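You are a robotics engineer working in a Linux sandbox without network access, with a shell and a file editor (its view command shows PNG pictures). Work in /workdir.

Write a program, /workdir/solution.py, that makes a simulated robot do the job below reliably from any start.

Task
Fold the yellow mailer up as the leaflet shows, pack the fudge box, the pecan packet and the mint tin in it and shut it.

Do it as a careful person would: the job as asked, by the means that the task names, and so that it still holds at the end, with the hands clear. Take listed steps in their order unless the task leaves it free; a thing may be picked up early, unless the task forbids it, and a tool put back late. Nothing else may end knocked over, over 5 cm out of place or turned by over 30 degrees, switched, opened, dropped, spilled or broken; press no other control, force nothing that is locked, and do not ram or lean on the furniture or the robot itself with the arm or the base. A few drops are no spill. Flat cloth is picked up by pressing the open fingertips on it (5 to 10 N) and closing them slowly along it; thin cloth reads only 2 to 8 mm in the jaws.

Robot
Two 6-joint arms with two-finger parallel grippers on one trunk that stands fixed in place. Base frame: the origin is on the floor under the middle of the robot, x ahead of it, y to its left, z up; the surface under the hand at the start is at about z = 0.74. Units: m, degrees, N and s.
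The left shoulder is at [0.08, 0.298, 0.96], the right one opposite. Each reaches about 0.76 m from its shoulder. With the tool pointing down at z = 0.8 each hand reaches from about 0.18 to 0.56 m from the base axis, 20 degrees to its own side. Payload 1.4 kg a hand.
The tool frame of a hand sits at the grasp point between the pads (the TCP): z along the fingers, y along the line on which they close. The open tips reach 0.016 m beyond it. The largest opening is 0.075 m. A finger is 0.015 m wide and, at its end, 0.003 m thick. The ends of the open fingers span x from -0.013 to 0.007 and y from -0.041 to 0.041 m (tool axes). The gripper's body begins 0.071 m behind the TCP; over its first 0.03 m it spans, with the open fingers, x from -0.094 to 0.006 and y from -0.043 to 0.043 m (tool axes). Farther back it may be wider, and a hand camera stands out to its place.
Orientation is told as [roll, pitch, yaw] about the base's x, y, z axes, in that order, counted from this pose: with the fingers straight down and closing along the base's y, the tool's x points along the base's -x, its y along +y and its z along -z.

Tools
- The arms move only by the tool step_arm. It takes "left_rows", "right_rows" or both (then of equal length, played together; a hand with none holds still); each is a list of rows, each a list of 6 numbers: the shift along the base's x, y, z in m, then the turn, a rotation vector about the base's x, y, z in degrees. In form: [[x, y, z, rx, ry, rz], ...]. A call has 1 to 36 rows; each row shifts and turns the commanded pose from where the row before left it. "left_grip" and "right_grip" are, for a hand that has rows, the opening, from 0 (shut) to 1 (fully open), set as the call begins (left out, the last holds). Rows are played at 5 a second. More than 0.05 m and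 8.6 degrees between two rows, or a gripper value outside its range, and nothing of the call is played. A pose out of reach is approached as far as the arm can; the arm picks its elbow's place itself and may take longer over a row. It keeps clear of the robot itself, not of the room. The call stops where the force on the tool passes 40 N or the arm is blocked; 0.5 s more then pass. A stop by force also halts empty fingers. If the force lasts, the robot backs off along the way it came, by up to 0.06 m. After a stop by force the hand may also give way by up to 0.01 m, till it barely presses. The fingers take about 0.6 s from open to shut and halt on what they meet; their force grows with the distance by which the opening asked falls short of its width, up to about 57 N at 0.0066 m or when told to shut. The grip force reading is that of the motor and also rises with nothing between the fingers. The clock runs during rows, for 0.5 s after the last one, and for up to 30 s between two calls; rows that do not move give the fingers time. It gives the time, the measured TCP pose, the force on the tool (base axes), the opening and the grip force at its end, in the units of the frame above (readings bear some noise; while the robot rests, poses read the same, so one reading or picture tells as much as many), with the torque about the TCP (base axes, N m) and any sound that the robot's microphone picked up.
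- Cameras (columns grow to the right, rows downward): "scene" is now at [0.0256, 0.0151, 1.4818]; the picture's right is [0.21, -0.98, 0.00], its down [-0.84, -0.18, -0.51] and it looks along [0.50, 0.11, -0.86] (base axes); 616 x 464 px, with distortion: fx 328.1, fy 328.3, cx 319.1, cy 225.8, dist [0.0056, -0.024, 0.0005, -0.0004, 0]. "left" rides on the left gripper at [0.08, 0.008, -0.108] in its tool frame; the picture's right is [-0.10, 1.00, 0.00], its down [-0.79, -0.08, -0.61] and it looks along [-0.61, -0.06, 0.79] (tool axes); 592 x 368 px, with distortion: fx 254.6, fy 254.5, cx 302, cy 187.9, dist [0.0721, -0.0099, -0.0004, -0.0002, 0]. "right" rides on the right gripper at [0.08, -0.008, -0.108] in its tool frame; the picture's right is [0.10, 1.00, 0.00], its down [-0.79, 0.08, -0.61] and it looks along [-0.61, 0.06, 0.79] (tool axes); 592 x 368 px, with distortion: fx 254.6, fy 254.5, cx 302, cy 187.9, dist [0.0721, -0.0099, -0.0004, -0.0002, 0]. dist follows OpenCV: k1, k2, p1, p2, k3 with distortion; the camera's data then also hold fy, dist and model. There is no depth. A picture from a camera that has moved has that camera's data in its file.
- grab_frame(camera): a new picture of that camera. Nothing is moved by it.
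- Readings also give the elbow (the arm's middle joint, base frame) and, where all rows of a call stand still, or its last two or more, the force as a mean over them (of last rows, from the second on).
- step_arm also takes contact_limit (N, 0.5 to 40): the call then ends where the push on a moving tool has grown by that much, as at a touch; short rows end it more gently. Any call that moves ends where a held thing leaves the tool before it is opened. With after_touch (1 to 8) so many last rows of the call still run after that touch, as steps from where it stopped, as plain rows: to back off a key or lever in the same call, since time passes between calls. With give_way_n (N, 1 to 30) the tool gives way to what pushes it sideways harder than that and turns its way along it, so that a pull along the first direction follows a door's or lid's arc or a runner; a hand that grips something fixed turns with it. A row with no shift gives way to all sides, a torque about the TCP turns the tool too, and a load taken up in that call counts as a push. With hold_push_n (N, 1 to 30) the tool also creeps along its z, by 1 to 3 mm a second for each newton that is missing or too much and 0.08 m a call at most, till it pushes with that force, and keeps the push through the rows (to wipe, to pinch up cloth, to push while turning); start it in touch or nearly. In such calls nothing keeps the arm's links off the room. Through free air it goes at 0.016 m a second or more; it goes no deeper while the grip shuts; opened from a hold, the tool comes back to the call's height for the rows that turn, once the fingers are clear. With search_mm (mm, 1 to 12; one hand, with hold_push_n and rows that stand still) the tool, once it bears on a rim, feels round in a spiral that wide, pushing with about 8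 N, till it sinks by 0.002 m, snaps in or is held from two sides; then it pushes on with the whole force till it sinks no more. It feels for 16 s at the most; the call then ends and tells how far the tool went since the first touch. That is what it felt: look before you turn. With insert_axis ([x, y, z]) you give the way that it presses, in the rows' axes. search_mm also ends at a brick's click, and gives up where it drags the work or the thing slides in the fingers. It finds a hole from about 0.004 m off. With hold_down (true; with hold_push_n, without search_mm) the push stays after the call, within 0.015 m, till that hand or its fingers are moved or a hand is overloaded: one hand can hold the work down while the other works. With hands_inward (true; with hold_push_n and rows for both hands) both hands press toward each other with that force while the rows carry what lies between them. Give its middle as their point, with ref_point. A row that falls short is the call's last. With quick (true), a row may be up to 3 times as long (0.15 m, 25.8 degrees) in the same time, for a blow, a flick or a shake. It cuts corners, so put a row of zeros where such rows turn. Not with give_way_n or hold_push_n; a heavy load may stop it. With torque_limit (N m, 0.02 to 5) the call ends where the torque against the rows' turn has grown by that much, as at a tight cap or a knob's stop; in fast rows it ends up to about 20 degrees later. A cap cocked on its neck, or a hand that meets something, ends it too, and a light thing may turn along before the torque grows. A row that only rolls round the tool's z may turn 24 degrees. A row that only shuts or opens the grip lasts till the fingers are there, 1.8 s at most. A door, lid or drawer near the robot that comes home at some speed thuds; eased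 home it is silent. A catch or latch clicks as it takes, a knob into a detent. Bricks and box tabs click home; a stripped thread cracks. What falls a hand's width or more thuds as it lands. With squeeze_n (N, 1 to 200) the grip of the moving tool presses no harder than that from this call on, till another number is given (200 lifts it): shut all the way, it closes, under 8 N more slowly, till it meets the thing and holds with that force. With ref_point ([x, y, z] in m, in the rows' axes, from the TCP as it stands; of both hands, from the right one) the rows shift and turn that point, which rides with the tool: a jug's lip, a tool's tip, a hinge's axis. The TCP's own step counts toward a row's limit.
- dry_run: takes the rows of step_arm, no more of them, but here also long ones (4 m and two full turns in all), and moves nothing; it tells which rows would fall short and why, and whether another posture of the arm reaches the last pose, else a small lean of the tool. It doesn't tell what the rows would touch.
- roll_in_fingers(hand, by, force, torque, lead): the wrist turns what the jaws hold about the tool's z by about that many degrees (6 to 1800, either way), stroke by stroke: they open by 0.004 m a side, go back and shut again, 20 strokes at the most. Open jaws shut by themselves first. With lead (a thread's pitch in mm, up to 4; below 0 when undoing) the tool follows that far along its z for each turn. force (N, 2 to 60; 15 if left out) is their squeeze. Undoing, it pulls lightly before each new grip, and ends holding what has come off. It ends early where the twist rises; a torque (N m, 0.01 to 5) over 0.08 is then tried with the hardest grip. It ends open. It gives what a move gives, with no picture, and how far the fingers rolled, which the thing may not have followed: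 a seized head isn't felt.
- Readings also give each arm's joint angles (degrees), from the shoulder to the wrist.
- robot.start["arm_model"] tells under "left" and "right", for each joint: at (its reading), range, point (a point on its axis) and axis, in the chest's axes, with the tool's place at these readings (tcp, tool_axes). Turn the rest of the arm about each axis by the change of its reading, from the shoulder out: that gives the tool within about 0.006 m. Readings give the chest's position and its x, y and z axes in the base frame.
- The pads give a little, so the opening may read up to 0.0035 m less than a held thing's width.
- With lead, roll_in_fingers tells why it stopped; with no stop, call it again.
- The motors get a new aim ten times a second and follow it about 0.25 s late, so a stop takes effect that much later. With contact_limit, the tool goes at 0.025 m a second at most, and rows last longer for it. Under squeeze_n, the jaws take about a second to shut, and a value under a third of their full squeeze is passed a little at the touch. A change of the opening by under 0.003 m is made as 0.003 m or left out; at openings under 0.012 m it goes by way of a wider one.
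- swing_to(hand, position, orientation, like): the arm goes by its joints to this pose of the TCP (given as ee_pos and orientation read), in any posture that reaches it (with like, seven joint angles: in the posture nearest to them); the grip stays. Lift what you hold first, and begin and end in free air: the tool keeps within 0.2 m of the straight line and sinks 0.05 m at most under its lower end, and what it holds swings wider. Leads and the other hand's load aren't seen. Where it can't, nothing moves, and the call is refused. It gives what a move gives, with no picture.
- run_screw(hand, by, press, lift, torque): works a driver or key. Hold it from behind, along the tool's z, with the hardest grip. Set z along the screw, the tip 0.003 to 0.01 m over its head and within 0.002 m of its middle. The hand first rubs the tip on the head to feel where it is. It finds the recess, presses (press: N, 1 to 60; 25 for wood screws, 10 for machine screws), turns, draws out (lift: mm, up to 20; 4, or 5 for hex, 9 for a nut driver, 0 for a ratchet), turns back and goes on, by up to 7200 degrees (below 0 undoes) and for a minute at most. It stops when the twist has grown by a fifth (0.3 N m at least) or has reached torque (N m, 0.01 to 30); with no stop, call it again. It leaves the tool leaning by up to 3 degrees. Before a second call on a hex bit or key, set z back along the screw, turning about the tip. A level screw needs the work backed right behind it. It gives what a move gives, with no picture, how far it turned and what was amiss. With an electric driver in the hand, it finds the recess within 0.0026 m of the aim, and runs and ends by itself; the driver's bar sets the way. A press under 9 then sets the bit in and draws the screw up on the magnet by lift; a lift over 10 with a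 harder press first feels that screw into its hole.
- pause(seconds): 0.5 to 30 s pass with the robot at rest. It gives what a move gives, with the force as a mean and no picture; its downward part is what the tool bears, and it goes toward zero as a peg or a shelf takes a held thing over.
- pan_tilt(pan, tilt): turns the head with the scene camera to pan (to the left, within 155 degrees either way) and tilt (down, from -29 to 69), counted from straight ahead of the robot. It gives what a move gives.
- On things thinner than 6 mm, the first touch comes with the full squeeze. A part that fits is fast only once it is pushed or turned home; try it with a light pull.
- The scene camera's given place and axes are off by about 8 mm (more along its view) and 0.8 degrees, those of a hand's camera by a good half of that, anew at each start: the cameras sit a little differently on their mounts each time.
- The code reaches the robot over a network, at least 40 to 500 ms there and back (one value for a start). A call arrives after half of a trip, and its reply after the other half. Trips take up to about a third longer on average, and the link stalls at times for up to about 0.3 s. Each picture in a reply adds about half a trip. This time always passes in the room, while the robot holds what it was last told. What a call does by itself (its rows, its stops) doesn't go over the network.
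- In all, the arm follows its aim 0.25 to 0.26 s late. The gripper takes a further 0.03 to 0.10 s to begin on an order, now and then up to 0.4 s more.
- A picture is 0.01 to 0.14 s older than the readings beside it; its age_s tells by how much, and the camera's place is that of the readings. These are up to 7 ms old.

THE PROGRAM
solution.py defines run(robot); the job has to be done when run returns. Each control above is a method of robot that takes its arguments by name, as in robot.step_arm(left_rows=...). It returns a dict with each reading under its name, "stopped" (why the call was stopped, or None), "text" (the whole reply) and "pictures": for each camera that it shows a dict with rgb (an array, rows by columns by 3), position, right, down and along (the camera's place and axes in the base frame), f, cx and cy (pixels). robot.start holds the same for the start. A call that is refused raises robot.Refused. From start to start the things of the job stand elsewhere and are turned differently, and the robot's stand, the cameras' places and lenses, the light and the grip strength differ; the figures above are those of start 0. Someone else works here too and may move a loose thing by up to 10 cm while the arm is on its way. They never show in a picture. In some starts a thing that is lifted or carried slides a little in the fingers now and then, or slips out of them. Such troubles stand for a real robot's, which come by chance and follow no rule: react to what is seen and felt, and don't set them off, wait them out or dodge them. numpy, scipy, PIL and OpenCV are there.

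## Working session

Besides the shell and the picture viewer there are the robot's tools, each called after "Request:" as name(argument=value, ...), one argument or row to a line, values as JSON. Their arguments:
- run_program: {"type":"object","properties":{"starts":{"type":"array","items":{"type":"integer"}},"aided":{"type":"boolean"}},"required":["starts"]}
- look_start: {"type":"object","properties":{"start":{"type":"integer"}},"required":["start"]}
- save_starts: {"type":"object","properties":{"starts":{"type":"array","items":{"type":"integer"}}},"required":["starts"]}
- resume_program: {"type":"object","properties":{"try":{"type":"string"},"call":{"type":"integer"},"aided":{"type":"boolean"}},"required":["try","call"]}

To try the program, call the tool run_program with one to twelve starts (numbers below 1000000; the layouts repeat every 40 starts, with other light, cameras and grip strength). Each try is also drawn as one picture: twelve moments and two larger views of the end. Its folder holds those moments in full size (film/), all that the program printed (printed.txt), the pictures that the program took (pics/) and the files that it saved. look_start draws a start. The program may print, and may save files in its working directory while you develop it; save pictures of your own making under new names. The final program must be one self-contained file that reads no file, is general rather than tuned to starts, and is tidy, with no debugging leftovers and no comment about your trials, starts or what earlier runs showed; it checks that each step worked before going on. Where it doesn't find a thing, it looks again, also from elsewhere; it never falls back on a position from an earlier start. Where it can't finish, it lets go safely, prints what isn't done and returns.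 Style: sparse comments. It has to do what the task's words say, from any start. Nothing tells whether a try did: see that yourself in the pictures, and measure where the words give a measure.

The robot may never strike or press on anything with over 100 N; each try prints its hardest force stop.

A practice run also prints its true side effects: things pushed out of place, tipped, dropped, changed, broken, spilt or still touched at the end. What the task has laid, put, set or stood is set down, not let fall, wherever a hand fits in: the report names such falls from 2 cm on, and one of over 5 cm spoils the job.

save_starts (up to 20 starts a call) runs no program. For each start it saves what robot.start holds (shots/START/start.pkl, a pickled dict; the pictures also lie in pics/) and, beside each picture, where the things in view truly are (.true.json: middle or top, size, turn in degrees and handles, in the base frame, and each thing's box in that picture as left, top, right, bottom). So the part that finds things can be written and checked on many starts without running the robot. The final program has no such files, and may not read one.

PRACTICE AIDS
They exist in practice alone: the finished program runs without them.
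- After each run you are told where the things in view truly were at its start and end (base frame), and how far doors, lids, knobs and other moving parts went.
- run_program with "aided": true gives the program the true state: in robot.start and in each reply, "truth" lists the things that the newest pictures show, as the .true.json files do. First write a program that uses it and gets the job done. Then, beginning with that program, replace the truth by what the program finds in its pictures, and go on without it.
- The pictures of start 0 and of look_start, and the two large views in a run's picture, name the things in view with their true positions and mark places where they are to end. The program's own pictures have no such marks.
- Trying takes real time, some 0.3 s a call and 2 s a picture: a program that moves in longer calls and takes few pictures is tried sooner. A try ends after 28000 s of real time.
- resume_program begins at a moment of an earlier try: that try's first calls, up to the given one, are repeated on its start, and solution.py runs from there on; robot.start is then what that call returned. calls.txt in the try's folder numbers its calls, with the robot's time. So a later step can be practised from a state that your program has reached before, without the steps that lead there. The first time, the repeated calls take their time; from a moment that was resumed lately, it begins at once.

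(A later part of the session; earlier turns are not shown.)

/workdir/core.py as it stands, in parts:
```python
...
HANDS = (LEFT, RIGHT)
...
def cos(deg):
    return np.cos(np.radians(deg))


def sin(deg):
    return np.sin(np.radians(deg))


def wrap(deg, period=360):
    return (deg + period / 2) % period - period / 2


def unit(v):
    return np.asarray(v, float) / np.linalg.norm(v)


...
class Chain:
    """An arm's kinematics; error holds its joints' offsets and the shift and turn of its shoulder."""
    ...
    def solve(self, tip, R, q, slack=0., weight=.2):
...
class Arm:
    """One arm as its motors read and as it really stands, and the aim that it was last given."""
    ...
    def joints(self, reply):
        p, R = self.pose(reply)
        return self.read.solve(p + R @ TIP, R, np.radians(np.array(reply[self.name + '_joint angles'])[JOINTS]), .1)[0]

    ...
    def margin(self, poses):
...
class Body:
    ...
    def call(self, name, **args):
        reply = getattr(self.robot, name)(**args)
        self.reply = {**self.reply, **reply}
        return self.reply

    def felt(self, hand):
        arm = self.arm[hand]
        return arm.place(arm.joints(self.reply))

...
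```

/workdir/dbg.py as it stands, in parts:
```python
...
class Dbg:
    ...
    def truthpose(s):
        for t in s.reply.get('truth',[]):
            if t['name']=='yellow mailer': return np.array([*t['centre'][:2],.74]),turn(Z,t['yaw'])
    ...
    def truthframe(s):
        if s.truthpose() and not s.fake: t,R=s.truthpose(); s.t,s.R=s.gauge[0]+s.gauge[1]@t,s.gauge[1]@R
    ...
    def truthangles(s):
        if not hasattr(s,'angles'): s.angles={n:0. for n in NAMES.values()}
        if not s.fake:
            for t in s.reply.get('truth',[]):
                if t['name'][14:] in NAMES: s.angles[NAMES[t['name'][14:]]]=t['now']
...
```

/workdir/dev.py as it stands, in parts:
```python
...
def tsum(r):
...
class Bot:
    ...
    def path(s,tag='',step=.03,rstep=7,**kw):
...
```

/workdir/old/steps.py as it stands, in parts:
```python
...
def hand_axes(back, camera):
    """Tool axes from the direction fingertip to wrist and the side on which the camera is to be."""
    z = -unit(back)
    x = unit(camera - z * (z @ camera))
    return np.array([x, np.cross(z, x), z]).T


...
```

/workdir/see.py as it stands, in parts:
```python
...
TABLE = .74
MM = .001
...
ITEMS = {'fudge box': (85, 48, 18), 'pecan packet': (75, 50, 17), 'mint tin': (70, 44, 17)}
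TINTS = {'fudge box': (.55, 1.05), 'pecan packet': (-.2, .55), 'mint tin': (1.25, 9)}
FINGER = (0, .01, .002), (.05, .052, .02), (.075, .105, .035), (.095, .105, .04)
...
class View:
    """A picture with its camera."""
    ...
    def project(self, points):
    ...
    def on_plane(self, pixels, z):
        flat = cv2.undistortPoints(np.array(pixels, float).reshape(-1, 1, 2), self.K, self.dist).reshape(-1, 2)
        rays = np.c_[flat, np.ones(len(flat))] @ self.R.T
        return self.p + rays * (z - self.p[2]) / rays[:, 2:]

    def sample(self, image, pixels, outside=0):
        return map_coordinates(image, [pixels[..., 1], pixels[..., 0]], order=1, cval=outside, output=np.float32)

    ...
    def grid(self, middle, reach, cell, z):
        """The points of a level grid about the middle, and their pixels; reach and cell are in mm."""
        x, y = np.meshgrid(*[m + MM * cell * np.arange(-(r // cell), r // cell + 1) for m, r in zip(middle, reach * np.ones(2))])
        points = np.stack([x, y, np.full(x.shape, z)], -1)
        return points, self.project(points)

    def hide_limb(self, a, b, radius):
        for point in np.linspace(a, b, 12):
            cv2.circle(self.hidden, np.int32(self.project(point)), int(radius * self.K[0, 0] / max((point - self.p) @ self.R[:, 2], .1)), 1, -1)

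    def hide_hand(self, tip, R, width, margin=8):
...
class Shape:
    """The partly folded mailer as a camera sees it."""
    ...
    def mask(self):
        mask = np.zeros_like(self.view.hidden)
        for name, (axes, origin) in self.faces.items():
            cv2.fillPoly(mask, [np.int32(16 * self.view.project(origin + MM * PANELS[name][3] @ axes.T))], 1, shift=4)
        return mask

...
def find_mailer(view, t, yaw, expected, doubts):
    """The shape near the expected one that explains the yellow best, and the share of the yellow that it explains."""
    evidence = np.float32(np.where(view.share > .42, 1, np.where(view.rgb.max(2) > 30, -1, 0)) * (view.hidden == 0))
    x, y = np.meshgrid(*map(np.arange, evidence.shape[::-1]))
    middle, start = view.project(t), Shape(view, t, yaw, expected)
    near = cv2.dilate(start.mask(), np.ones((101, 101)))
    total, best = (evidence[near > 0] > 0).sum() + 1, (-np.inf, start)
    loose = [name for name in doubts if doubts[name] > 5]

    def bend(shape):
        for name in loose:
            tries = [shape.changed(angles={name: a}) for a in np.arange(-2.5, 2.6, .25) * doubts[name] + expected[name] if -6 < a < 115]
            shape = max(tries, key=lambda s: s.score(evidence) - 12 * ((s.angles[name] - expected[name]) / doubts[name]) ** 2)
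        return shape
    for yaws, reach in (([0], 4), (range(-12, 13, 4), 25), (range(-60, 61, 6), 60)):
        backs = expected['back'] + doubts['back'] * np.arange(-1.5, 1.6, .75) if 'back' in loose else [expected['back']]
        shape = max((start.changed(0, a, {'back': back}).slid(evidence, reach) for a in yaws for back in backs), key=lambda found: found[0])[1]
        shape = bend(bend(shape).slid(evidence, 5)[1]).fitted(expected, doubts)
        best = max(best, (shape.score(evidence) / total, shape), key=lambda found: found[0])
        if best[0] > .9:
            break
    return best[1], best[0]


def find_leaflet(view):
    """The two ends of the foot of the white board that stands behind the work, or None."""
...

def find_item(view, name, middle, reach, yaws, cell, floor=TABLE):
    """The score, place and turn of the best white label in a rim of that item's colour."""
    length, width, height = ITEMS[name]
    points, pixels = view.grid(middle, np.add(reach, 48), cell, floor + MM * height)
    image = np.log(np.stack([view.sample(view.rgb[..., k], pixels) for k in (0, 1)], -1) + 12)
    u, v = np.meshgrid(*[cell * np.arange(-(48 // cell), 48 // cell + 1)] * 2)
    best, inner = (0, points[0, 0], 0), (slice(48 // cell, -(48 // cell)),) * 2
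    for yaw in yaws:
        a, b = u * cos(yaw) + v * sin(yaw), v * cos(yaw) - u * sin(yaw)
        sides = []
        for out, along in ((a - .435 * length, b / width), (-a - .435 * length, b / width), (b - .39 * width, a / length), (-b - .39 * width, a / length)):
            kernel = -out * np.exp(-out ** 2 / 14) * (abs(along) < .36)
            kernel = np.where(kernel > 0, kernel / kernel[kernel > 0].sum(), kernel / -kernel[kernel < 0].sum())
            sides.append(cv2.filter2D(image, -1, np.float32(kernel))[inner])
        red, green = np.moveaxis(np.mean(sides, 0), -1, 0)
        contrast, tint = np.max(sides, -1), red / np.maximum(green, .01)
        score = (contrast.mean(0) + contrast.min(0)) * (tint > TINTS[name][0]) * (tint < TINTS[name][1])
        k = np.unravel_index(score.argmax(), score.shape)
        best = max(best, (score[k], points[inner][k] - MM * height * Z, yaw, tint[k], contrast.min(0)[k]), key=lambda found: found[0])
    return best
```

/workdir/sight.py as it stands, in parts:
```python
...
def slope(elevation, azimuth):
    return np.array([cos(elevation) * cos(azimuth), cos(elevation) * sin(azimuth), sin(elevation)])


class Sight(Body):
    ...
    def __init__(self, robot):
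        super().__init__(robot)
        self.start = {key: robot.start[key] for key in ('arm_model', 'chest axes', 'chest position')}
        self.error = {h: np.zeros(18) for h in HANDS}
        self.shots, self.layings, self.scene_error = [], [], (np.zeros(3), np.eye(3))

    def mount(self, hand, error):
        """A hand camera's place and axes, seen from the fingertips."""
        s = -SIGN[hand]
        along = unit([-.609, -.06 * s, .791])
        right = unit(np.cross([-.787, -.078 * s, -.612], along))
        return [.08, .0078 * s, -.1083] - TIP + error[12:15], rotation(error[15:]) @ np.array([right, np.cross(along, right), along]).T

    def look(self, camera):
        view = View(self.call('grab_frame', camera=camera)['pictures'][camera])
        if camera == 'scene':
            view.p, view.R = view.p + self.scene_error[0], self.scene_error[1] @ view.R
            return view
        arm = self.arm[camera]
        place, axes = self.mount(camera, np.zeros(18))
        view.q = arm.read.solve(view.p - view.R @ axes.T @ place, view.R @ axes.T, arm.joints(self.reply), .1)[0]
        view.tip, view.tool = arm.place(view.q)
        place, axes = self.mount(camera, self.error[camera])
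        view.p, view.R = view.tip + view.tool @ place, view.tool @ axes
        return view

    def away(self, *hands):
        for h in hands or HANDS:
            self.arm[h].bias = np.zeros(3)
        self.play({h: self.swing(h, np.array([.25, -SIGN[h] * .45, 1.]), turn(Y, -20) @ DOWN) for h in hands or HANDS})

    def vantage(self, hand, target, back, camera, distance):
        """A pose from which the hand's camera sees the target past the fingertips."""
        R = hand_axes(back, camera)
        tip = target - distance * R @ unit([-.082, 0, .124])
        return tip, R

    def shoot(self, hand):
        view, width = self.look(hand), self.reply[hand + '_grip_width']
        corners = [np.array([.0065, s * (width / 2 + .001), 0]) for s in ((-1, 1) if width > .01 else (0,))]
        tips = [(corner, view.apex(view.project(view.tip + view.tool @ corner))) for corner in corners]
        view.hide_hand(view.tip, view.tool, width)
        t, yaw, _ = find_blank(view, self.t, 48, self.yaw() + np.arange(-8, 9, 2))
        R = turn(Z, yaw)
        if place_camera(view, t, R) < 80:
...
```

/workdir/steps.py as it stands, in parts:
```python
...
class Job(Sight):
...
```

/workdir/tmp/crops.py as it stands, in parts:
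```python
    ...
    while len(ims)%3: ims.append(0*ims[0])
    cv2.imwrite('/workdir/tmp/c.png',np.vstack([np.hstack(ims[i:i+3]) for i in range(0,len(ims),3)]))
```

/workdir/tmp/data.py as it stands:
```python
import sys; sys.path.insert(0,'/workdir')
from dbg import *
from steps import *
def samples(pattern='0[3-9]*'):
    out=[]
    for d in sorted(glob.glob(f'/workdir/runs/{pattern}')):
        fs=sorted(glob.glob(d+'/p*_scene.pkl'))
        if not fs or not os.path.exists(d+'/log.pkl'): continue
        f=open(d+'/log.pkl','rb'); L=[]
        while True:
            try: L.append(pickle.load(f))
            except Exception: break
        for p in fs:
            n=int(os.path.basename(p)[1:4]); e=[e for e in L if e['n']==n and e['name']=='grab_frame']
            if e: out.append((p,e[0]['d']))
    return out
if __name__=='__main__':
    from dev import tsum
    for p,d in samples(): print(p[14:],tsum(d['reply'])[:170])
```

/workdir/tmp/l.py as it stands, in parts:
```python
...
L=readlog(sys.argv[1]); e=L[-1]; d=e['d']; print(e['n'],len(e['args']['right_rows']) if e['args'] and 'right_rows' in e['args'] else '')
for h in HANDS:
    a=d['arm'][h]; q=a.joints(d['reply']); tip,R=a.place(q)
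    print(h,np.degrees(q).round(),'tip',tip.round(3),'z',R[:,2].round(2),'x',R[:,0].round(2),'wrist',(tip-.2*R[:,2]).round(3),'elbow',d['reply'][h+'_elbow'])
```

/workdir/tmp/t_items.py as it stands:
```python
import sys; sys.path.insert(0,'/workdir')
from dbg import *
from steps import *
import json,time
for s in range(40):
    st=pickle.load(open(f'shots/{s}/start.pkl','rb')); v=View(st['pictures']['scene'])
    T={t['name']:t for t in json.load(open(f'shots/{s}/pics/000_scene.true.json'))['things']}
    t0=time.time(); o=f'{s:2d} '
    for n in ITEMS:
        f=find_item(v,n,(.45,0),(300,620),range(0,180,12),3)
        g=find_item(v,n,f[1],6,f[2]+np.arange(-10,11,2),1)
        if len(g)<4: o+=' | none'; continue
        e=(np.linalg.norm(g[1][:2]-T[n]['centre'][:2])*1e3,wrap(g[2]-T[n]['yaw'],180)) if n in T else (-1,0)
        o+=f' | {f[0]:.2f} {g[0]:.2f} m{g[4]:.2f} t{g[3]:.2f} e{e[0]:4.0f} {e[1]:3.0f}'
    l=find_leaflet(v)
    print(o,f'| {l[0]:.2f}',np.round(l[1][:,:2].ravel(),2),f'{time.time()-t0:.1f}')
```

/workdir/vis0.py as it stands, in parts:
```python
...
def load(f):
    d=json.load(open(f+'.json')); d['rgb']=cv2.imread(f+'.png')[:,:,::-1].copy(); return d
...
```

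```bash
cd /workdir; python3 - <<'E'
s=open('see.py').read()
s=s.replace("TINTS = {'fudge box': (.55, 1.05), 'pecan packet': (-.2, .55), 'mint tin': (1.25, 9)}","REDNESS = {'fudge box': (-.04, .39), 'pecan packet': (.39, 2), 'mint tin': (-2, -.12)}")
a=s.index('def find_item(')
s=s[:a]+'''def find_item(view, name, middle, reach, yaws, cell, floor=TABLE):
    """The score, place and turn of the best white label in a rim of that item's colour."""
    length, width, height = ITEMS[name]
    points, pixels = view.grid(middle, np.add(reach, 48), cell, floor + MM * height)
    image = np.stack([view.sample(view.rgb[..., k], pixels) for k in (0, 1)], -1) + 5
    pale = np.log(image.min(2) + 7)
    u, v = np.meshgrid(*[cell * np.arange(-(48 // cell), 48 // cell + 1)] * 2)
    best, inner = (-np.inf,), (slice(48 // cell, -(48 // cell)),) * 2
    for yaw in yaws:
        a, b = u * cos(yaw) + v * sin(yaw), v * cos(yaw) - u * sin(yaw)
        sides = []
        for out, along in ((a - .435 * length, b / width), (-a - .435 * length, b / width), (b - .39 * width, a / length), (-b - .39 * width, a / length)):
            kernel = -out * np.exp(-out ** 2 / 14) * (abs(along) < .36)
            sides.append(cv2.filter2D(pale, -1, kernel / np.where(kernel > 0, kernel[kernel > 0].sum(), -kernel[kernel < 0].sum()))[inner])
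        rim = cv2.filter2D(image, -1, np.float32(abs(np.maximum(abs(a) - .435 * length, abs(b) - .39 * width) - 4) < 4))[inner]
        redness = np.log(rim[..., 0] / rim[..., 1])
        score = (np.mean(sides, 0) + np.min(sides, 0)) * (redness > REDNESS[name][0]) * (redness < REDNESS[name][1])
        k = np.unravel_index(score.argmax(), score.shape)
        best = max(best, (score[k], points[inner][k] - MM * height * Z, yaw), key=lambda found: found[0])
    return best
'''
s=s.replace('''    x, y = np.meshgrid(*map(np.arange, evidence.shape[::-1]))
    middle, start = view.project(t), Shape(view, t, yaw, expected)
''','''    start = Shape(view, t, yaw, expected)
''')
open('see.py','w').write(s)
s=open('sight.py').read()
a=s.index('    def look('); b=s.index('    def away(')
s=s[:a]+'''    def look(self, camera):
        return self.view(camera, self.call('grab_frame', camera=camera)['pictures'][camera])

    def view(self, camera, picture):
        view = View(picture)
        if camera == 'scene':
            view.p, view.R = view.p + self.scene_error[0], self.scene_error[1] @ view.R
            view.hidden |= self.backdrop
            for hand in HANDS:
                (tip, R), elbow = self.felt(hand), np.array(self.reply[hand + '_elbow'])
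                view.hide_hand(tip, R, self.reply[hand + '_grip_width'], 4)
                for limb in ((self.arm[hand].real.points[0], elbow, .075), (elbow, tip - .22 * R[:, 2], .065), (tip + R @ [-.04, 0, -.12], tip + R @ [-.04, 0, -.23], .07),
                             (tip + R @ [0, 0, -.128], tip + R @ [.083, 0, -.128], .028)):
                    view.hide_limb(*limb)
            return view
        arm = self.arm[camera]
        place, axes = self.mount(camera, np.zeros(18))
        view.q = arm.read.solve(view.p - view.R @ axes.T @ place, view.R @ axes.T, arm.joints(self.reply), .1)[0]
        view.tip, view.tool = arm.place(view.q)
        place, axes = self.mount(camera, self.error[camera])
        view.p, view.R = view.tip + view.tool @ place, view.tool @ axes
        return view

    def note_backdrop(self, view, leaflet):
        """Keeps which pixels tell nothing of the mailer: the robot's chest, and yellow things beyond the work."""
        x, y = np.meshgrid(*map(np.arange, view.hidden.shape[::-1]))
        ground = view.on_plane(np.stack([x, y], -1), TABLE).reshape(*x.shape, 3)
        beyond = ((ground - leaflet[0]) @ unit(np.cross(leaflet[1] - leaflet[0], Z)) > .008) | (abs(ground[..., 1]) > .58)
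        self.backdrop = cv2.dilate(np.uint8(beyond & (view.share > .33)), np.ones((5, 5))) | (ground[..., 0] < .21)

'''+s[b:]
s=s.replace("self.shots, self.layings, self.scene_error = [], [], (np.zeros(3), np.eye(3))","self.shots, self.layings, self.scene_error, self.backdrop = [], [], (np.zeros(3), np.eye(3)), 0")
open('sight.py','w').write(s)
E
sed -i 's/m{g\[4\]:.2f} t{g\[3\]:.2f} //; s/if len(g)<4/if 0/' tmp/t_items.py; python3 tmp/t_items.py | cut -c1-80 | head -40
cat > tmp/t_loc.py <<'E'
import sys; sys.path.insert(0,'/workdir'); sys.path.insert(0,'/workdir/tmp')
from data import *
import time
rng=np.random.default_rng(0); S=samples(); bd=None; ims=[]
far=float(sys.argv[1]) if len(sys.argv)>1 else .003
for p,d in S:
    if 'gauge' not in d: continue
    b=Job.__new__(type('B',(Dbg,Job),{})); b.__dict__.update(d); b.fake=False; b.backdrop=0
    for a in b.arm.values(): a.bias=np.zeros(3)
    pic=pickle.load(open(p,'rb'))
    if bd is None:
        v=b.view('scene',pic); l=find_leaflet(v); print(l); b.note_backdrop(v,l[1]); bd=b.backdrop
    b.backdrop=bd; v=b.view('scene',pic)
    if not b.truthpose(): continue
    b.truthframe(); b.truthangles(); T=dict(b.angles)
    ts=dict(x.split('=') for x in tsum(b.reply).split() if '=' in x)
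    for k,n in (('F','front'),('B','back'),('lt','left rim'),('rt','right rim')):
        if k in ts: T[n]=float(ts[k])
    doubts={n:(12 if n in('back',) and T[n]<85 or n.endswith('liner') and T[n]<40 or n.endswith('wall') and T[n]<70 else 3) for n in T if abs(T[n])>2 or n=='back'}
    if T['back']<2: doubts['back']=1
    if T['back']>30: doubts.setdefault('lid',3); doubts.setdefault('flap',3)
    E={n:T[n]+(rng.normal()*doubts[n]*.7 if n in doubts else 0) for n in T}
    t0=time.time(); sh,q=find_mailer(v,b.t+far*slope(0,rng.uniform(0,360)),b.yaw()+rng.normal()*(1 if far<.01 else 10),E,doubts)
    print(p[14:17],p[-13:-10],f'q{q:.2f}',np.round((sh.t-b.t)[:2]*1e3,1),f'{wrap(sh.yaw-b.yaw()):.1f}',' '.join(f'{n[:1]+n.split()[-1][:2]}{T[n]:.0f}{sh.angles[n]-T[n]:+.0f}' for n in doubts if doubts[n]>5),f'{time.time()-t0:.1f}s')
    im=v.rgb.copy(); im[v.hidden>0]=im[v.hidden>0]//2+np.uint8([0,0,100]); 
    im=cv2.resize(im,None,fx=2,fy=2,interpolation=cv2.INTER_NEAREST); m=cv2.resize(sh.mask(),None,fx=2,fy=2,interpolation=cv2.INTER_NEAREST)
    cv2.drawContours(im,cv2.findContours(m,cv2.RETR_LIST,cv2.CHAIN_APPROX_NONE)[0],-1,(0,255,0),1)
    c=2*v.project(np.array([.44,0,.78])).astype(int); im=im[c[1]-240:c[1]+200,c[0]-230:c[0]+230].copy(); cv2.putText(im,f'{p[14:17]} {p[-13:-10]} {q:.2f}',(3,14),0,.5,(255,255,255)); ims.append((q,im))
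ims=[i for q,i in sorted(ims,key=lambda x:x[0])[:8]]
cv2.imwrite('/workdir/tmp/c.png',np.vstack([np.hstack(ims[i:i+4]) for i in (0,4)])[...,::-1])
E
python3 tmp/t_loc.py
```

```text
 0  | 2.11 2.15 e   6   0 | 1.50 1.51 e   4  -2 | 2.03 2.08 e  16   0 | 1.56 [0.
 1  | 1.47 1.60 e  20  -1 | 0.00 0.00 e 898 -38 | 1.17 1.24 e  11   0 | 0.48 [0.
 2  | 1.72 2.19 e   6   0 | 1.98 2.11 e   6  -1 | 1.79 1.97 e   5  -1 | 1.12 [ 0
 3  | 0.71 0.77 e 109 -35 | 1.98 2.12 e   6   1 | 1.78 1.84 e   5   1 | 1.57 [ 0
 4  | 1.75 1.81 e  12  -1 | 1.93 1.99 e   9   1 | 2.01 2.23 e   8   1 | 1.35 [ 0
 5  | 2.02 1.99 e  11  -1 | 1.54 1.59 e  12  -2 | 0.86 0.91 e   8   5 | 0.77 [0.
 6  | 1.89 2.00 e   6   2 | 0.00 -0.00 e 968 -53 | 1.33 1.45 e  19  -1 | 0.91 [ 
 7  | 1.79 1.96 e  10   2 | 1.92 2.00 e  10   1 | 0.30 0.30 e  70 -54 | 1.33 [ 0
 8  | 1.71 1.85 e  11   1 | 1.71 1.74 e  14   2 | 1.62 1.66 e  11   1 | 1.30 [ 0
 9  | 1.92 2.00 e   5   0 | 1.92 2.00 e   7   1 | 0.03 0.04 e  78 -11 | 1.51 [ 0
10  | 2.13 2.13 e   6   1 | 1.91 1.93 e   4   0 | 1.92 1.96 e   4   0 | 1.36 [ 0
11  | 2.28 2.40 e  21   1 | 1.83 1.83 e  21  -1 | 0.04 0.05 e  67   4 | 0.97 [0.
12  | 2.27 2.43 e  11   0 | 2.27 2.31 e  13   0 | 1.53 1.59 e   8   1 | 1.22 [ 0
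13  | 1.05 1.10 e   9   4 | 0.00 -0.00 e1010 -78 | 1.75 1.86 e  10   0 | 1.08 [ 
14  | 2.37 2.54 e   8   0 | -0.00 -0.00 e 835 -26 | 0.28 0.31 e  25 -56 | 1.96 [
15  | 1.38 1.47 e   6   0 | 0.58 0.62 e   4   3 | 1.75 1.90 e   8   1 | 1.19 [ 0
16  | 1.36 1.53 e  34   0 | 1.67 1.74 e  29  -1 | 1.50 1.57 e  44  -2 | 1.20 [ 0
17  | 1.83 1.93 e  10  -1 | 0.57 0.60 e   7  -2 | 1.64 1.78 e  11  -1 | 1.29 [ 0
18  | 1.02 1.01 e  32  -4 | 0.00 -0.00 e1050  14 | 1.88 2.03 e  14  -1 | 1.12 [ 
19  | 1.87 2.10 e  27   1 | 1.23 1.25 e  26  -2 | 1.66 1.89 e  17   1 | 1.38 [ 0
20  | 1.97 2.06 e   8   1 | 2.12 2.21 e   5   1 | 1.85 2.07 e   5  -1 | 1.38 [ 0
21  | 0.53 0.57 e 501  33 | -0.00 0.00 e1033  45 | 1.77 1.80 e  18   0 | 1.42 [0
22  | 2.05 2.43 e   7  -1 | 2.18 2.21 e   5  -1 | 1.73 1.83 e   2   0 | 1.49 [ 0
23  | 1.74 1.80 e  19   0 | 0.00 -0.00 e 997  45 | 1.53 1.55 e  17  -1 | 1.52 [ 
24  | 1.99 2.05 e  10  -1 | -0.00 0.00 e 922 -77 | -0.00 0.00 e 432 -26 | 1.40 [
25  | 1.63 1.74 e   2   0 | 1.50 1.56 e   2   0 | 1.57 1.73 e   6   0 | 1.42 [ 0
26  | 1.93 2.03 e   1  -1 | -0.00 0.00 e1012  18 | 1.57 1.65 e  12   0 | 0.72 [ 
27  | 2.17 2.26 e  14   1 | 1.71 1.75 e  15   0 | 1.75 1.79 e  22  -2 | 1.45 [ 0
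28  | 2.32 2.33 e  19  -1 | 0.61 0.64 e  41 -90 | 2.02 2.21 e  31   1 | 1.63 [ 0
29  | 0.72 0.73 e 186 -53 | 1.35 1.40 e  21   0 | 0.48 0.53 e   4 -72 | 1.15 [0.
30  | 1.02 1.32 e 226  58 | 2.13 2.32 e  16   1 | 2.02 2.27 e  10   1 | 1.59 [ 0
31  | 1.90 2.16 e  10   0 | 0.00 -0.00 e 955 -76 | 1.93 1.99 e   9   0 | 1.52 [ 
32  | 2.16 2.38 e  14  -1 | 2.00 2.30 e  12   0 | 1.55 1.64 e  10   0 | 1.25 [ 0
33  | 1.78 2.15 e  13   2 | 1.68 1.75 e  12   1 | 1.77 1.81 e  10   3 | 1.34 [ 0
34  | 2.22 2.25 e   6  -1 | -0.00 0.00 e 920 -58 | 1.67 1.88 e   7  -1 | 1.00 [ 
35  | 1.79 2.08 e   9   0 | 2.13 2.23 e   9  -1 | -0.00 -0.00 e 667  -9 | 1.17 [
36  | 1.98 2.22 e  15   0 | 1.87 2.04 e  15   0 | 1.66 1.88 e  15  -1 | 1.17 [ 0
37  | 1.58 2.22 e  10  -1 | 0.76 0.81 e  12   0 | 1.83 1.90 e   7   1 | 0.91 [ 0
38  | 1.97 2.48 e  15   0 | 1.18 1.28 e  12  -4 | 1.66 1.82 e   9  -1 | 1.88 [ 0
39  | 2.08 2.17 e  10  -1 | -0.00 -0.00 e 831 -75 | 1.22 1.36 e   7   2 | 0.67 [
(np.float32(1.4744593), array([[ 0.7464, -0.0002,  0.74  ],
       [ 0.6936,  0.3762,  0.74  ]]))
037 044 q0.98 [0.3 0. ] -0.0 bba2+1 0.1s
039 048 q0.98 [-0.1  0.5] 0.3  0.1s
039 053 q0.98 [0.3 1.2] 0.4 bba68+4 0.1s
042 026 q0.98 [-0.2 -0. ] -0.0  0.0s
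042 040 q0.98 [-1.1 -0. ] 0.3  0.0s
042 050 q0.98 [-0.1  1.6] 0.6  0.0s
042 060 q0.98 [0.  1.1] 0.1  0.1s
042 069 q0.97 [-2.2  1.8] 0.6  0.1s
042 083 q0.97 [-1.2  1.3] 0.4  0.1s
042 090 q0.97 [-1.3  1.2] 0.4 bba76+0 0.1s
042 092 q0.96 [-2.1  1.7] 0.3 bba72+1 0.1s
042 108 q0.97 [-2.8  0.1] 0.1 bba72-2 lli16+17 0.1s
043 090 q0.97 [-1.3  1.6] 0.3 bba76+1 0.1s
043 092 q0.96 [-1.   2.2] 1.1 bba78+0 0.1s
043 094 q0.96 [-1.2  1.8] 0.7 bba84+0 0.1s
043 096 q0.95 [0.1 1. ] 0.7  0.1s
043 099 q0.96 [-1.9  0.9] 0.7  0.1s
043 124 q0.97 [-2.6  0.9] 0.3 bba84-1 lli5+8 0.2s
044 094 q0.97 [-2.4  1.2] -0.1 bba75-7 0.1s
044 100 q0.93 [-0.4  0.9] -0.3 bba64+2 0.1s
044 116 q0.91 [-0.5  0.2] -0.2 bba64+1 lli14-6 0.1s
044 122 q0.94 [-0.1  0.8] -0.2 bba58+4 lli14+3 0.2s
044 128 q0.93 [-0.2  1. ] 0.1 bba58+1 lli14+2 0.2s
045 141 q0.98 [-0.8  3.2] 0.0  0.1s
045 146 q0.98 [-0.2  3.5] 0.1  0.1s
046 141 q0.84 [-0.7  0.5] -0.2 bba60+1 0.8s
046 146 q0.87 [-0.4 -0.6] -0.3 bba60-2 lwa51+5 1.0s
047 133 q0.97 [-1.7  0.6] -0.0 bba58+1 lli14+5 0.2s
047 139 q0.94 [-0.7  0.6] 0.6 bba58+3 lli14+2 0.2s
047 151 q0.91 [-0.5  1. ] 0.7 bba58+1 lli14+5 rli16-4 0.2s
047 157 q0.94 [-0.6  0.6] 0.2 bba55+2 lli14+0 rli16+3 0.2s
047 163 q0.94 [-0.6  0.4] -0.0 bba55+3 lli14-0 rli15+0 0.2s
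047 173 q0.88 [-1.5  1.1] -0.2 bba55+2 lli14+5 0.9s
047 187 q0.94 [-2.2  0.8] 0.2 lli14+3 0.1s
048 127 q0.85 [-0.   0.4] 0.1 bba64-0 lli16-2 0.9s
048 134 q0.88 [-0.5  0.4] 0.3 bba64+1 lli16+0 0.8s
049 127 q0.85 [-0.   0.6] 0.1 bba64-0 lli16+1 0.8s
049 134 q0.89 [-0.4  0.4] 0.2 bba64+1 lli16-4 0.8s
050 130 q0.88 [ 0.7 -0.1] -0.2 bba64-1 lli17-32 0.8s
050 137 q0.89 [-0.2 -0.2] 0.0 bba64-1 lli17+2 0.9s
051 026 q0.98 [-0.2 -0. ] -0.0  0.0s
051 038 q0.99 [0.1 0.6] -0.5 lli19-7 0.1s
051 041 q0.94 [ 0.3 -0.4] 0.6 lli19-5 0.1s
052 045 q0.98 [0.3 0.6] 0.3 lli19-0 0.1s
053 045 q0.98 [-0.   0.5] 0.5 lli19-1 0.1s
053 056 q0.96 [ 0.1 -0.1] 0.4 lli20-9 0.1s
053 062 q0.98 [-0. -0.] 0.4 lli20+12 0.1s
054 075 q0.94 [-0.5  0.5] 0.2  0.1s
054 087 q0.91 [-0.8  1. ] 0.4 lli16-13 0.1s
054 093 q0.94 [-0.9  0.8] 0.4 lli14+5 0.1s
054 104 q0.84 [-0.6  0.7] -0.5  0.3s
054 110 q0.91 [-0.9  0.7] -0.4 lwa51+3 0.1s
055 172 q0.94 [-0.6  1.5] 0.4 bba56+2 lli14+1 rli15-4 0.2s
055 181 q0.95 [-0.8  1.2] 0.2 lli14+4 rli15+3 0.2s
055 191 q0.92 [-1.1  1.5] -0.3 bba80-3 rli15-25 0.2s
055 195 q0.97 [-0.8  1.5] -0.8 bba80-1 lwa50+9 0.2s
056 199 q0.92 [-1.4  1.2] -0.1 bba81-1 lli14+11 0.2s
056 203 q0.92 [-0.5  1.6] -0.7 bba81-2 lwa51-0 0.2s
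057 177 q0.97 [-0.5  1.7] 0.4 bba56+3 lwa42-0 lli17+1 0.2s
057 187 q0.97 [-0.9  1.1] -0.3 lwa42-4 lli17+8 0.2s
057 200 q0.86 [-1.3  0.9] -0.3 lli17-7 0.4s
057 205 q0.95 [-0.3  1.6] -1.0 lwa51-14 0.1s
059 200 q0.88 [-0.2 -0.5] 0.1  0.3s
059 204 q0.95 [-0.4  0.9] -0.1 lwa51+5 0.1s
060 208 q0.95 [-0.8  1.9] -1.3  0.1s
061 218 q0.92 [-0.   1.4] -0.4  0.1s
062 227 q0.86 [ -0.2 -18.7] 0.0 rli14+1 0.4s
063 241 q0.89 [-0.   1.1] -0.4  0.3s
063 249 q0.98 [-1.1  2. ] -0.6  0.1s
065 246 q0.97 [-0.4  1.8] 0.1 rli14-0 0.1s
066 247 q0.97 [-0.3  0.9] 0.3 rli14-4 0.1s
066 260 q0.93 [-0.9  0.5] -0.0 rli14-3 0.1s
066 261 q0.93 [-0.9  0.7] -0.0 rli14+0 0.1s
066 262 q0.92 [-0.9  0.4] -0.0 rli14+1 0.1s
066 275 q0.86 [-1.1  1.4] 0.1  0.3s
066 276 q0.86 [-1.1  1.4] 0.1  0.3s
066 277 q0.86 [-1.2  1.4] 0.1  0.3s
066 290 q0.78 [-1.9  1. ] -0.5  0.3s
066 291 q0.77 [-1.9  0.8] -0.5  0.3s
067 247 q0.96 [-0.3  1. ] 0.3 rli14-10 0.1s
067 259 q0.97 [-0.3  0.9] 0.3 rli14-1 0.1s
067 274 q0.94 [-0.9  1.1] 0.3 rli14+33 0.1s
067 275 q0.94 [-0.9  1.2] 0.2 rli14-6 0.1s
067 276 q0.95 [-0.9  1.1] 0.2 rli14-4 0.1s
067 291 q0.90 [-0.9  0.9] 0.3 rli14+30 0.4s
067 292 q0.89 [-0.8  1. ] 0.3 rli14+1 0.4s
067 293 q0.90 [-0.9  0.9] 0.3 rli14+23 0.4s
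067 308 q0.88 [-0.7  1. ] 0.3 rli14-6 0.4s
067 309 q0.89 [-0.7  1. ] 0.3 rli14+1 0.4s
069 320 q0.89 [-1.   1.7] -0.2 rli14+5 0.4s
069 331 q0.82 [-2.8  1.2] -2.4 rli14-10 0.4s
070 337 q0.32 [-68.  -27.4] 68.9 rli14+7 0.4s
072 352 q0.28 [-60.5  -5.5] 62.1 rli14-5 0.4s
074 357 q0.17 [-78.5 -12.5] 59.0 rli14-34 0.4s
076 371 q0.38 [-51.8   3. ] 51.8 rli14+7 0.4s
077 370 q0.34 [-23.4 -16.3] 53.7 rli14+4 0.4s
079 372 q0.46 [-72.7   0.8] -1.0 rli14+4 0.4s
080 372 q0.50 [ -7. -18.] 41.8 rli14+25 0.4s
081 373 q0.25 [-60.  -14.3] 61.7 rli14+19 0.4s
082 374 q0.19 [-62.1 -17.4] 62.5 rli14+1 0.4s
083 370 q0.58 [-0.9  1.1] 0.3 rli14+8 0.4s
084 371 q0.46 [-68.4   3.4] -0.9 rli14-5 0.4s
```

```bash
cd /workdir; python3 - <<'E'
s=open('tmp/t_loc.py').read()
s=s.replace("    doubts={n:","""    for h in HANDS:
        if T[h+' wall']>88 and T[h+' rim']>70 or int(p[14:17])>=65: T[h+' liner']=92; T[h+' rim']=87; T[h+' wall']=90
        if T['lid']>40: T[h+' wing']=88
    if int(p[14:17])>=65:
        T['front']=T['back']=90
        for h in HANDS: T[h+' front ear']=T[h+' back ear']=90
    if p[14:17]=='084': T['lid']=92; T['flap']=88
    doubts={n:""")
s=s.replace("ims.append((q,im))","ims.append((q if len(sys.argv)<3 else 0 if p[14:17]+p[-13:-10] in sys.argv[2:] else 1,im))").replace("    print(p[14:17]","    if q<.87 or np.linalg.norm(sh.t-b.t)>.003: print(p[14:17]")
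open('tmp/t_loc.py','w').write(s)
E
python3 tmp/t_loc.py .003 042108 053062 054087 062227 066290 070337 074357 084371
```

```text
(np.float32(1.4744593), array([[ 0.7464, -0.0002,  0.74  ],
       [ 0.6936,  0.3762,  0.74  ]]))
045 141 q0.98 [-0.8  3.2] 0.0  0.1s
045 146 q0.98 [-0.2  3.5] 0.1  0.1s
046 141 q0.84 [-0.7  0.5] -0.2 bba60+1 0.8s
048 127 q0.85 [-0.   0.4] 0.1 bba64-0 lli16-2 0.9s
049 127 q0.85 [-0.   0.6] 0.1 bba64-0 lli16+1 0.8s
054 104 q0.84 [-0.6  0.7] -0.5  0.2s
057 200 q0.86 [-1.3  0.9] -0.3 lli17-7 0.4s
062 227 q0.86 [ -0.2 -18.7] 0.0 rli14+1 0.4s
066 275 q0.87 [-1.1  1.4] 0.1  0.3s
066 276 q0.86 [-1.1  1.4] 0.1  0.3s
066 277 q0.87 [-1.2  1.4] 0.1  0.3s
066 290 q0.78 [-1.8  0.9] -0.5  0.3s
066 291 q0.78 [-1.8  0.7] -0.4  0.3s
069 331 q0.82 [-2.4  1.2] -2.5  0.3s
070 337 q0.44 [-38.5 -28.2] 71.9  0.3s
072 352 q0.36 [-34.  -41.2] 84.5  0.3s
074 357 q0.45 [-22.6 -10.2] 65.6  0.3s
076 371 q0.49 [ -7.8 -20.3] 66.8  0.3s
077 370 q0.45 [ 4.4 -9.5] 51.9  0.3s
079 372 q0.49 [-35.9 -41.9] 86.1  0.3s
080 372 q0.53 [ -2.7 -14. ] 48.4  0.3s
081 373 q0.35 [-37.2  -7.8] 1.3  0.3s
082 374 q0.93 [-3.2  0.8] 0.1  0.2s
083 370 q0.57 [-0.8  1.4] -0.2  0.3s
084 371 q0.77 [-0.3  0.7] 0.3  0.3s
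```

View /workdir/tmp/c.png

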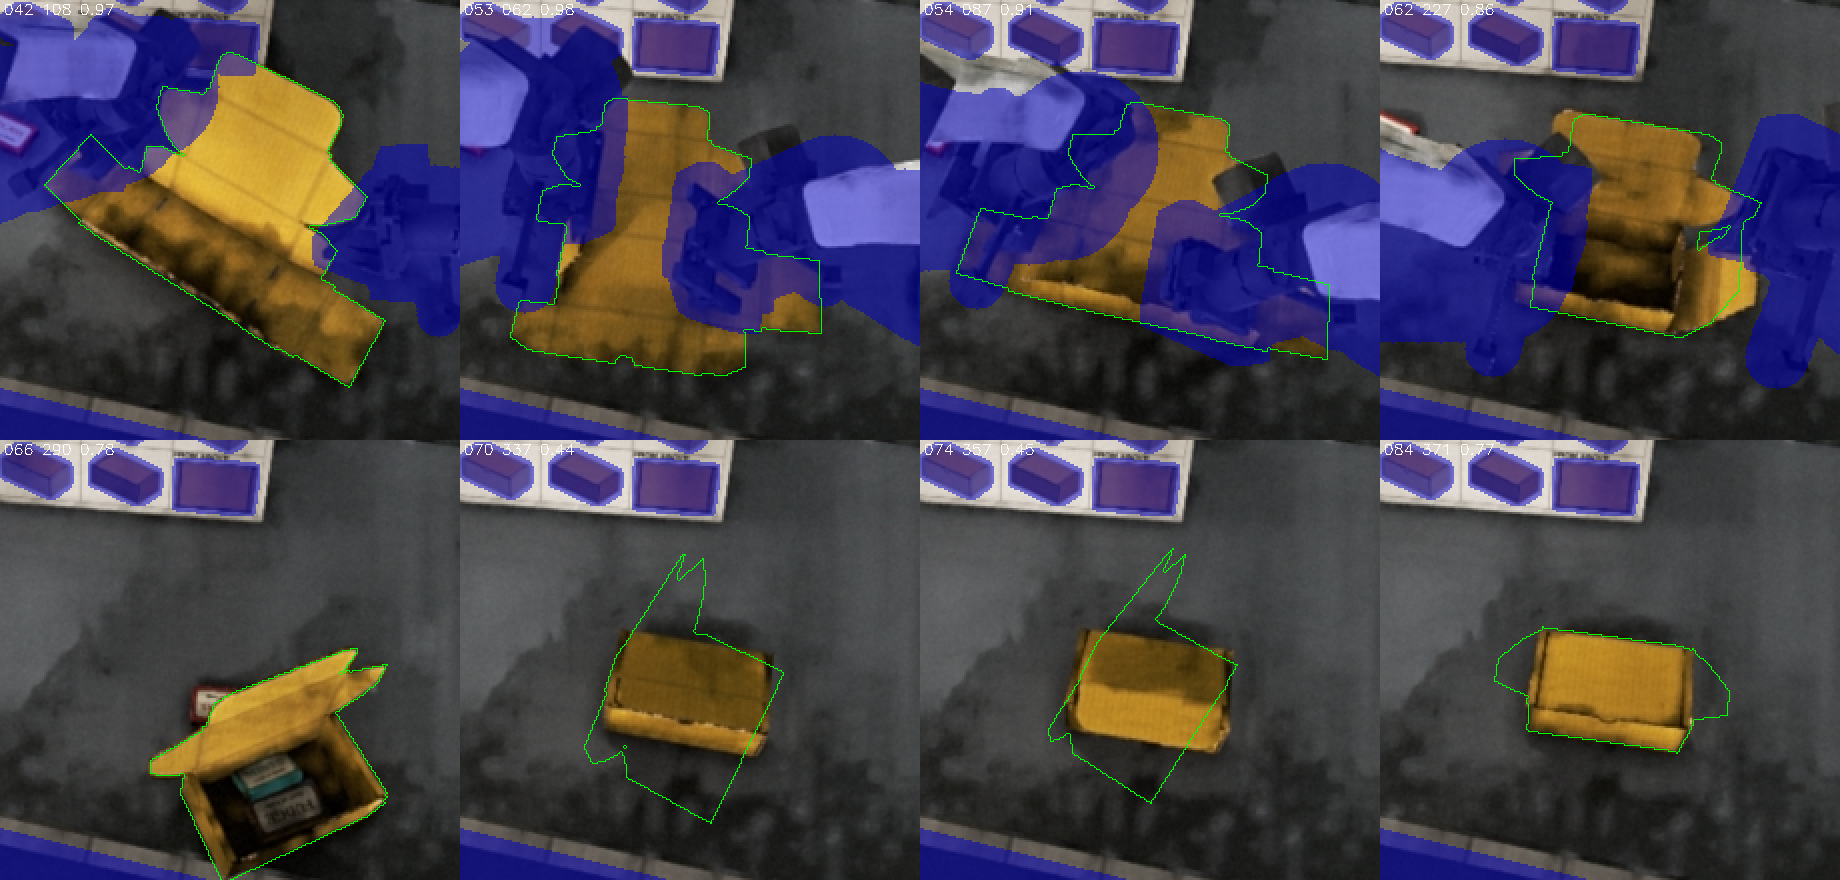

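```bash
cd /workdir; python3 - <<'E'
import sys; sys.path.insert(0,'/workdir')
from dbg import *
from steps import *
st=pickle.load(open('shots/0/start.pkl','rb')); c=Chain(st,'left')
print(np.round((c.points-c.tip0)@c.R0,3)); print(np.round(np.array(c.axes)@c.R0,2)); print(np.round(c.points,3))
def grasp(middle, yaw, lean):
    along = slope(0, yaw)
    return middle + (.006 + .0065*abs(sin(lean))) * Z - .005*sin(lean)*along, hand_axes(Z*cos(lean) + along*sin(lean), along)
A=Arm(st,'left')
for yaw in (160,180,200,220):
  for y in (.40,.46):
    print(yaw,y,[ (int(A.margin([g,(g[0]-.08*g[1][:,2],g[1])])),int(A.margin([grasp(np.array([x,y,TABLE]),yaw,0)]))) for x in np.arange(.26,.57,.04) for g in [grasp(np.array([x,y,TABLE]),yaw,33)]])
for lean in (30,40,50,60,66):
    for cam in (1,-1):
        r=0
        for d in np.arange(.5,.76,.005):
            if A.margin([(np.array([.08+d*cos(-15),.298+d*sin(-15),TABLE+.017]),hand_axes(slope(90-lean,165),slope(0,165+cam*90)))])>2: r=d
        print(lean,cam,round(r,3))
E
sed -n 1,12p dev.py
```

```text
[[ 0.235  0.03   0.077]
 [ 0.215  0.028  0.036]
 [ 0.207  0.029 -0.228]
 [-0.042  0.001 -0.256]
 [-0.081 -0.005 -0.182]
 [-0.042  0.    -0.147]]
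[[ 0.   -0.01  1.  ]
 [-0.11  0.99  0.01]
 [-0.11  0.99  0.01]
 [-0.11  0.99  0.01]
 [-0.99 -0.11  0.  ]
 [ 0.   -0.   -1.  ]]
[[0.06  0.3   0.919]
 [0.08  0.298 0.96 ]
 [0.087 0.297 1.224]
 [0.336 0.266 1.253]
 [0.375 0.262 1.179]
 [0.336 0.267 1.143]]
160 0.4 [(-26, 16), (-10, 32), (5, 48), (21, 53), (36, 47), (50, 40), (60, 31), (67, 11)]
160 0.46 [(-26, 16), (-10, 32), (5, 48), (21, 50), (37, 44), (53, 37), (63, 27), (62, -1)]
180 0.4 [(-29, 14), (-16, 30), (-4, 46), (8, 52), (23, 46), (37, 39), (52, 30), (64, 3)]
180 0.46 [(-29, 14), (-13, 30), (2, 46), (18, 49), (34, 43), (48, 36), (60, 25), (70, -1)]
200 0.4 [(-39, 16), (-25, 32), (-10, 48), (4, 52), (19, 46), (35, 39), (51, 30), (63, 2)]
200 0.46 [(-26, 16), (-11, 32), (0, 48), (13, 48), (27, 42), (42, 35), (57, 24), (67, -1)]
220 0.4 [(-35, 19), (-19, 33), (-3, 48), (12, 52), (28, 46), (44, 40), (58, 31), (67, 9)]
220 0.46 [(-27, 19), (-13, 35), (0, 51), (15, 49), (31, 43), (46, 35), (60, 25), (71, -1)]
30 1 0.635
30 -1 0.64
40 1 0.675
40 -1 0.675
50 1 0.705
50 -1 0.705
60 1 0.725
60 -1 0.725
66 1 0.735
66 -1 0.735
import numpy as np, time, json, pickle, os
from scipy.spatial.transform import Rotation as Rot
np.set_printoptions(precision=4,suppress=True,linewidth=200)
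R0=np.diag([-1.,1,-1])
H=('left','right')
def ori2R(o): return Rot.from_euler('xyz',o,degrees=True).as_matrix()@R0
def R2ori(R): return Rot.from_matrix(R@R0).as_euler('xyz',degrees=True)
def rv(R): return Rot.from_matrix(R).as_rotvec(degrees=True)
def rot(axis,deg): return Rot.from_rotvec(np.array(axis,float)/np.linalg.norm(axis)*np.radians(deg)).as_matrix()
X,Y,Z=np.eye(3)
TIP=np.array([-0.002,0,0.016])
SH={'front wall':'F','back wall':'B','left front ear':'lfe','right front ear':'rfe','left back ear':'lbe','right back ear':'rbe','left outer wall':'lo','left wall top':'lt','left inner wall':'li','right outer wall':'ro','right wall top':'rt','right inner wall':'ri','lid':'L','left lid wing':'lw','right lid wing':'rw','tuck flap':'T'}
```

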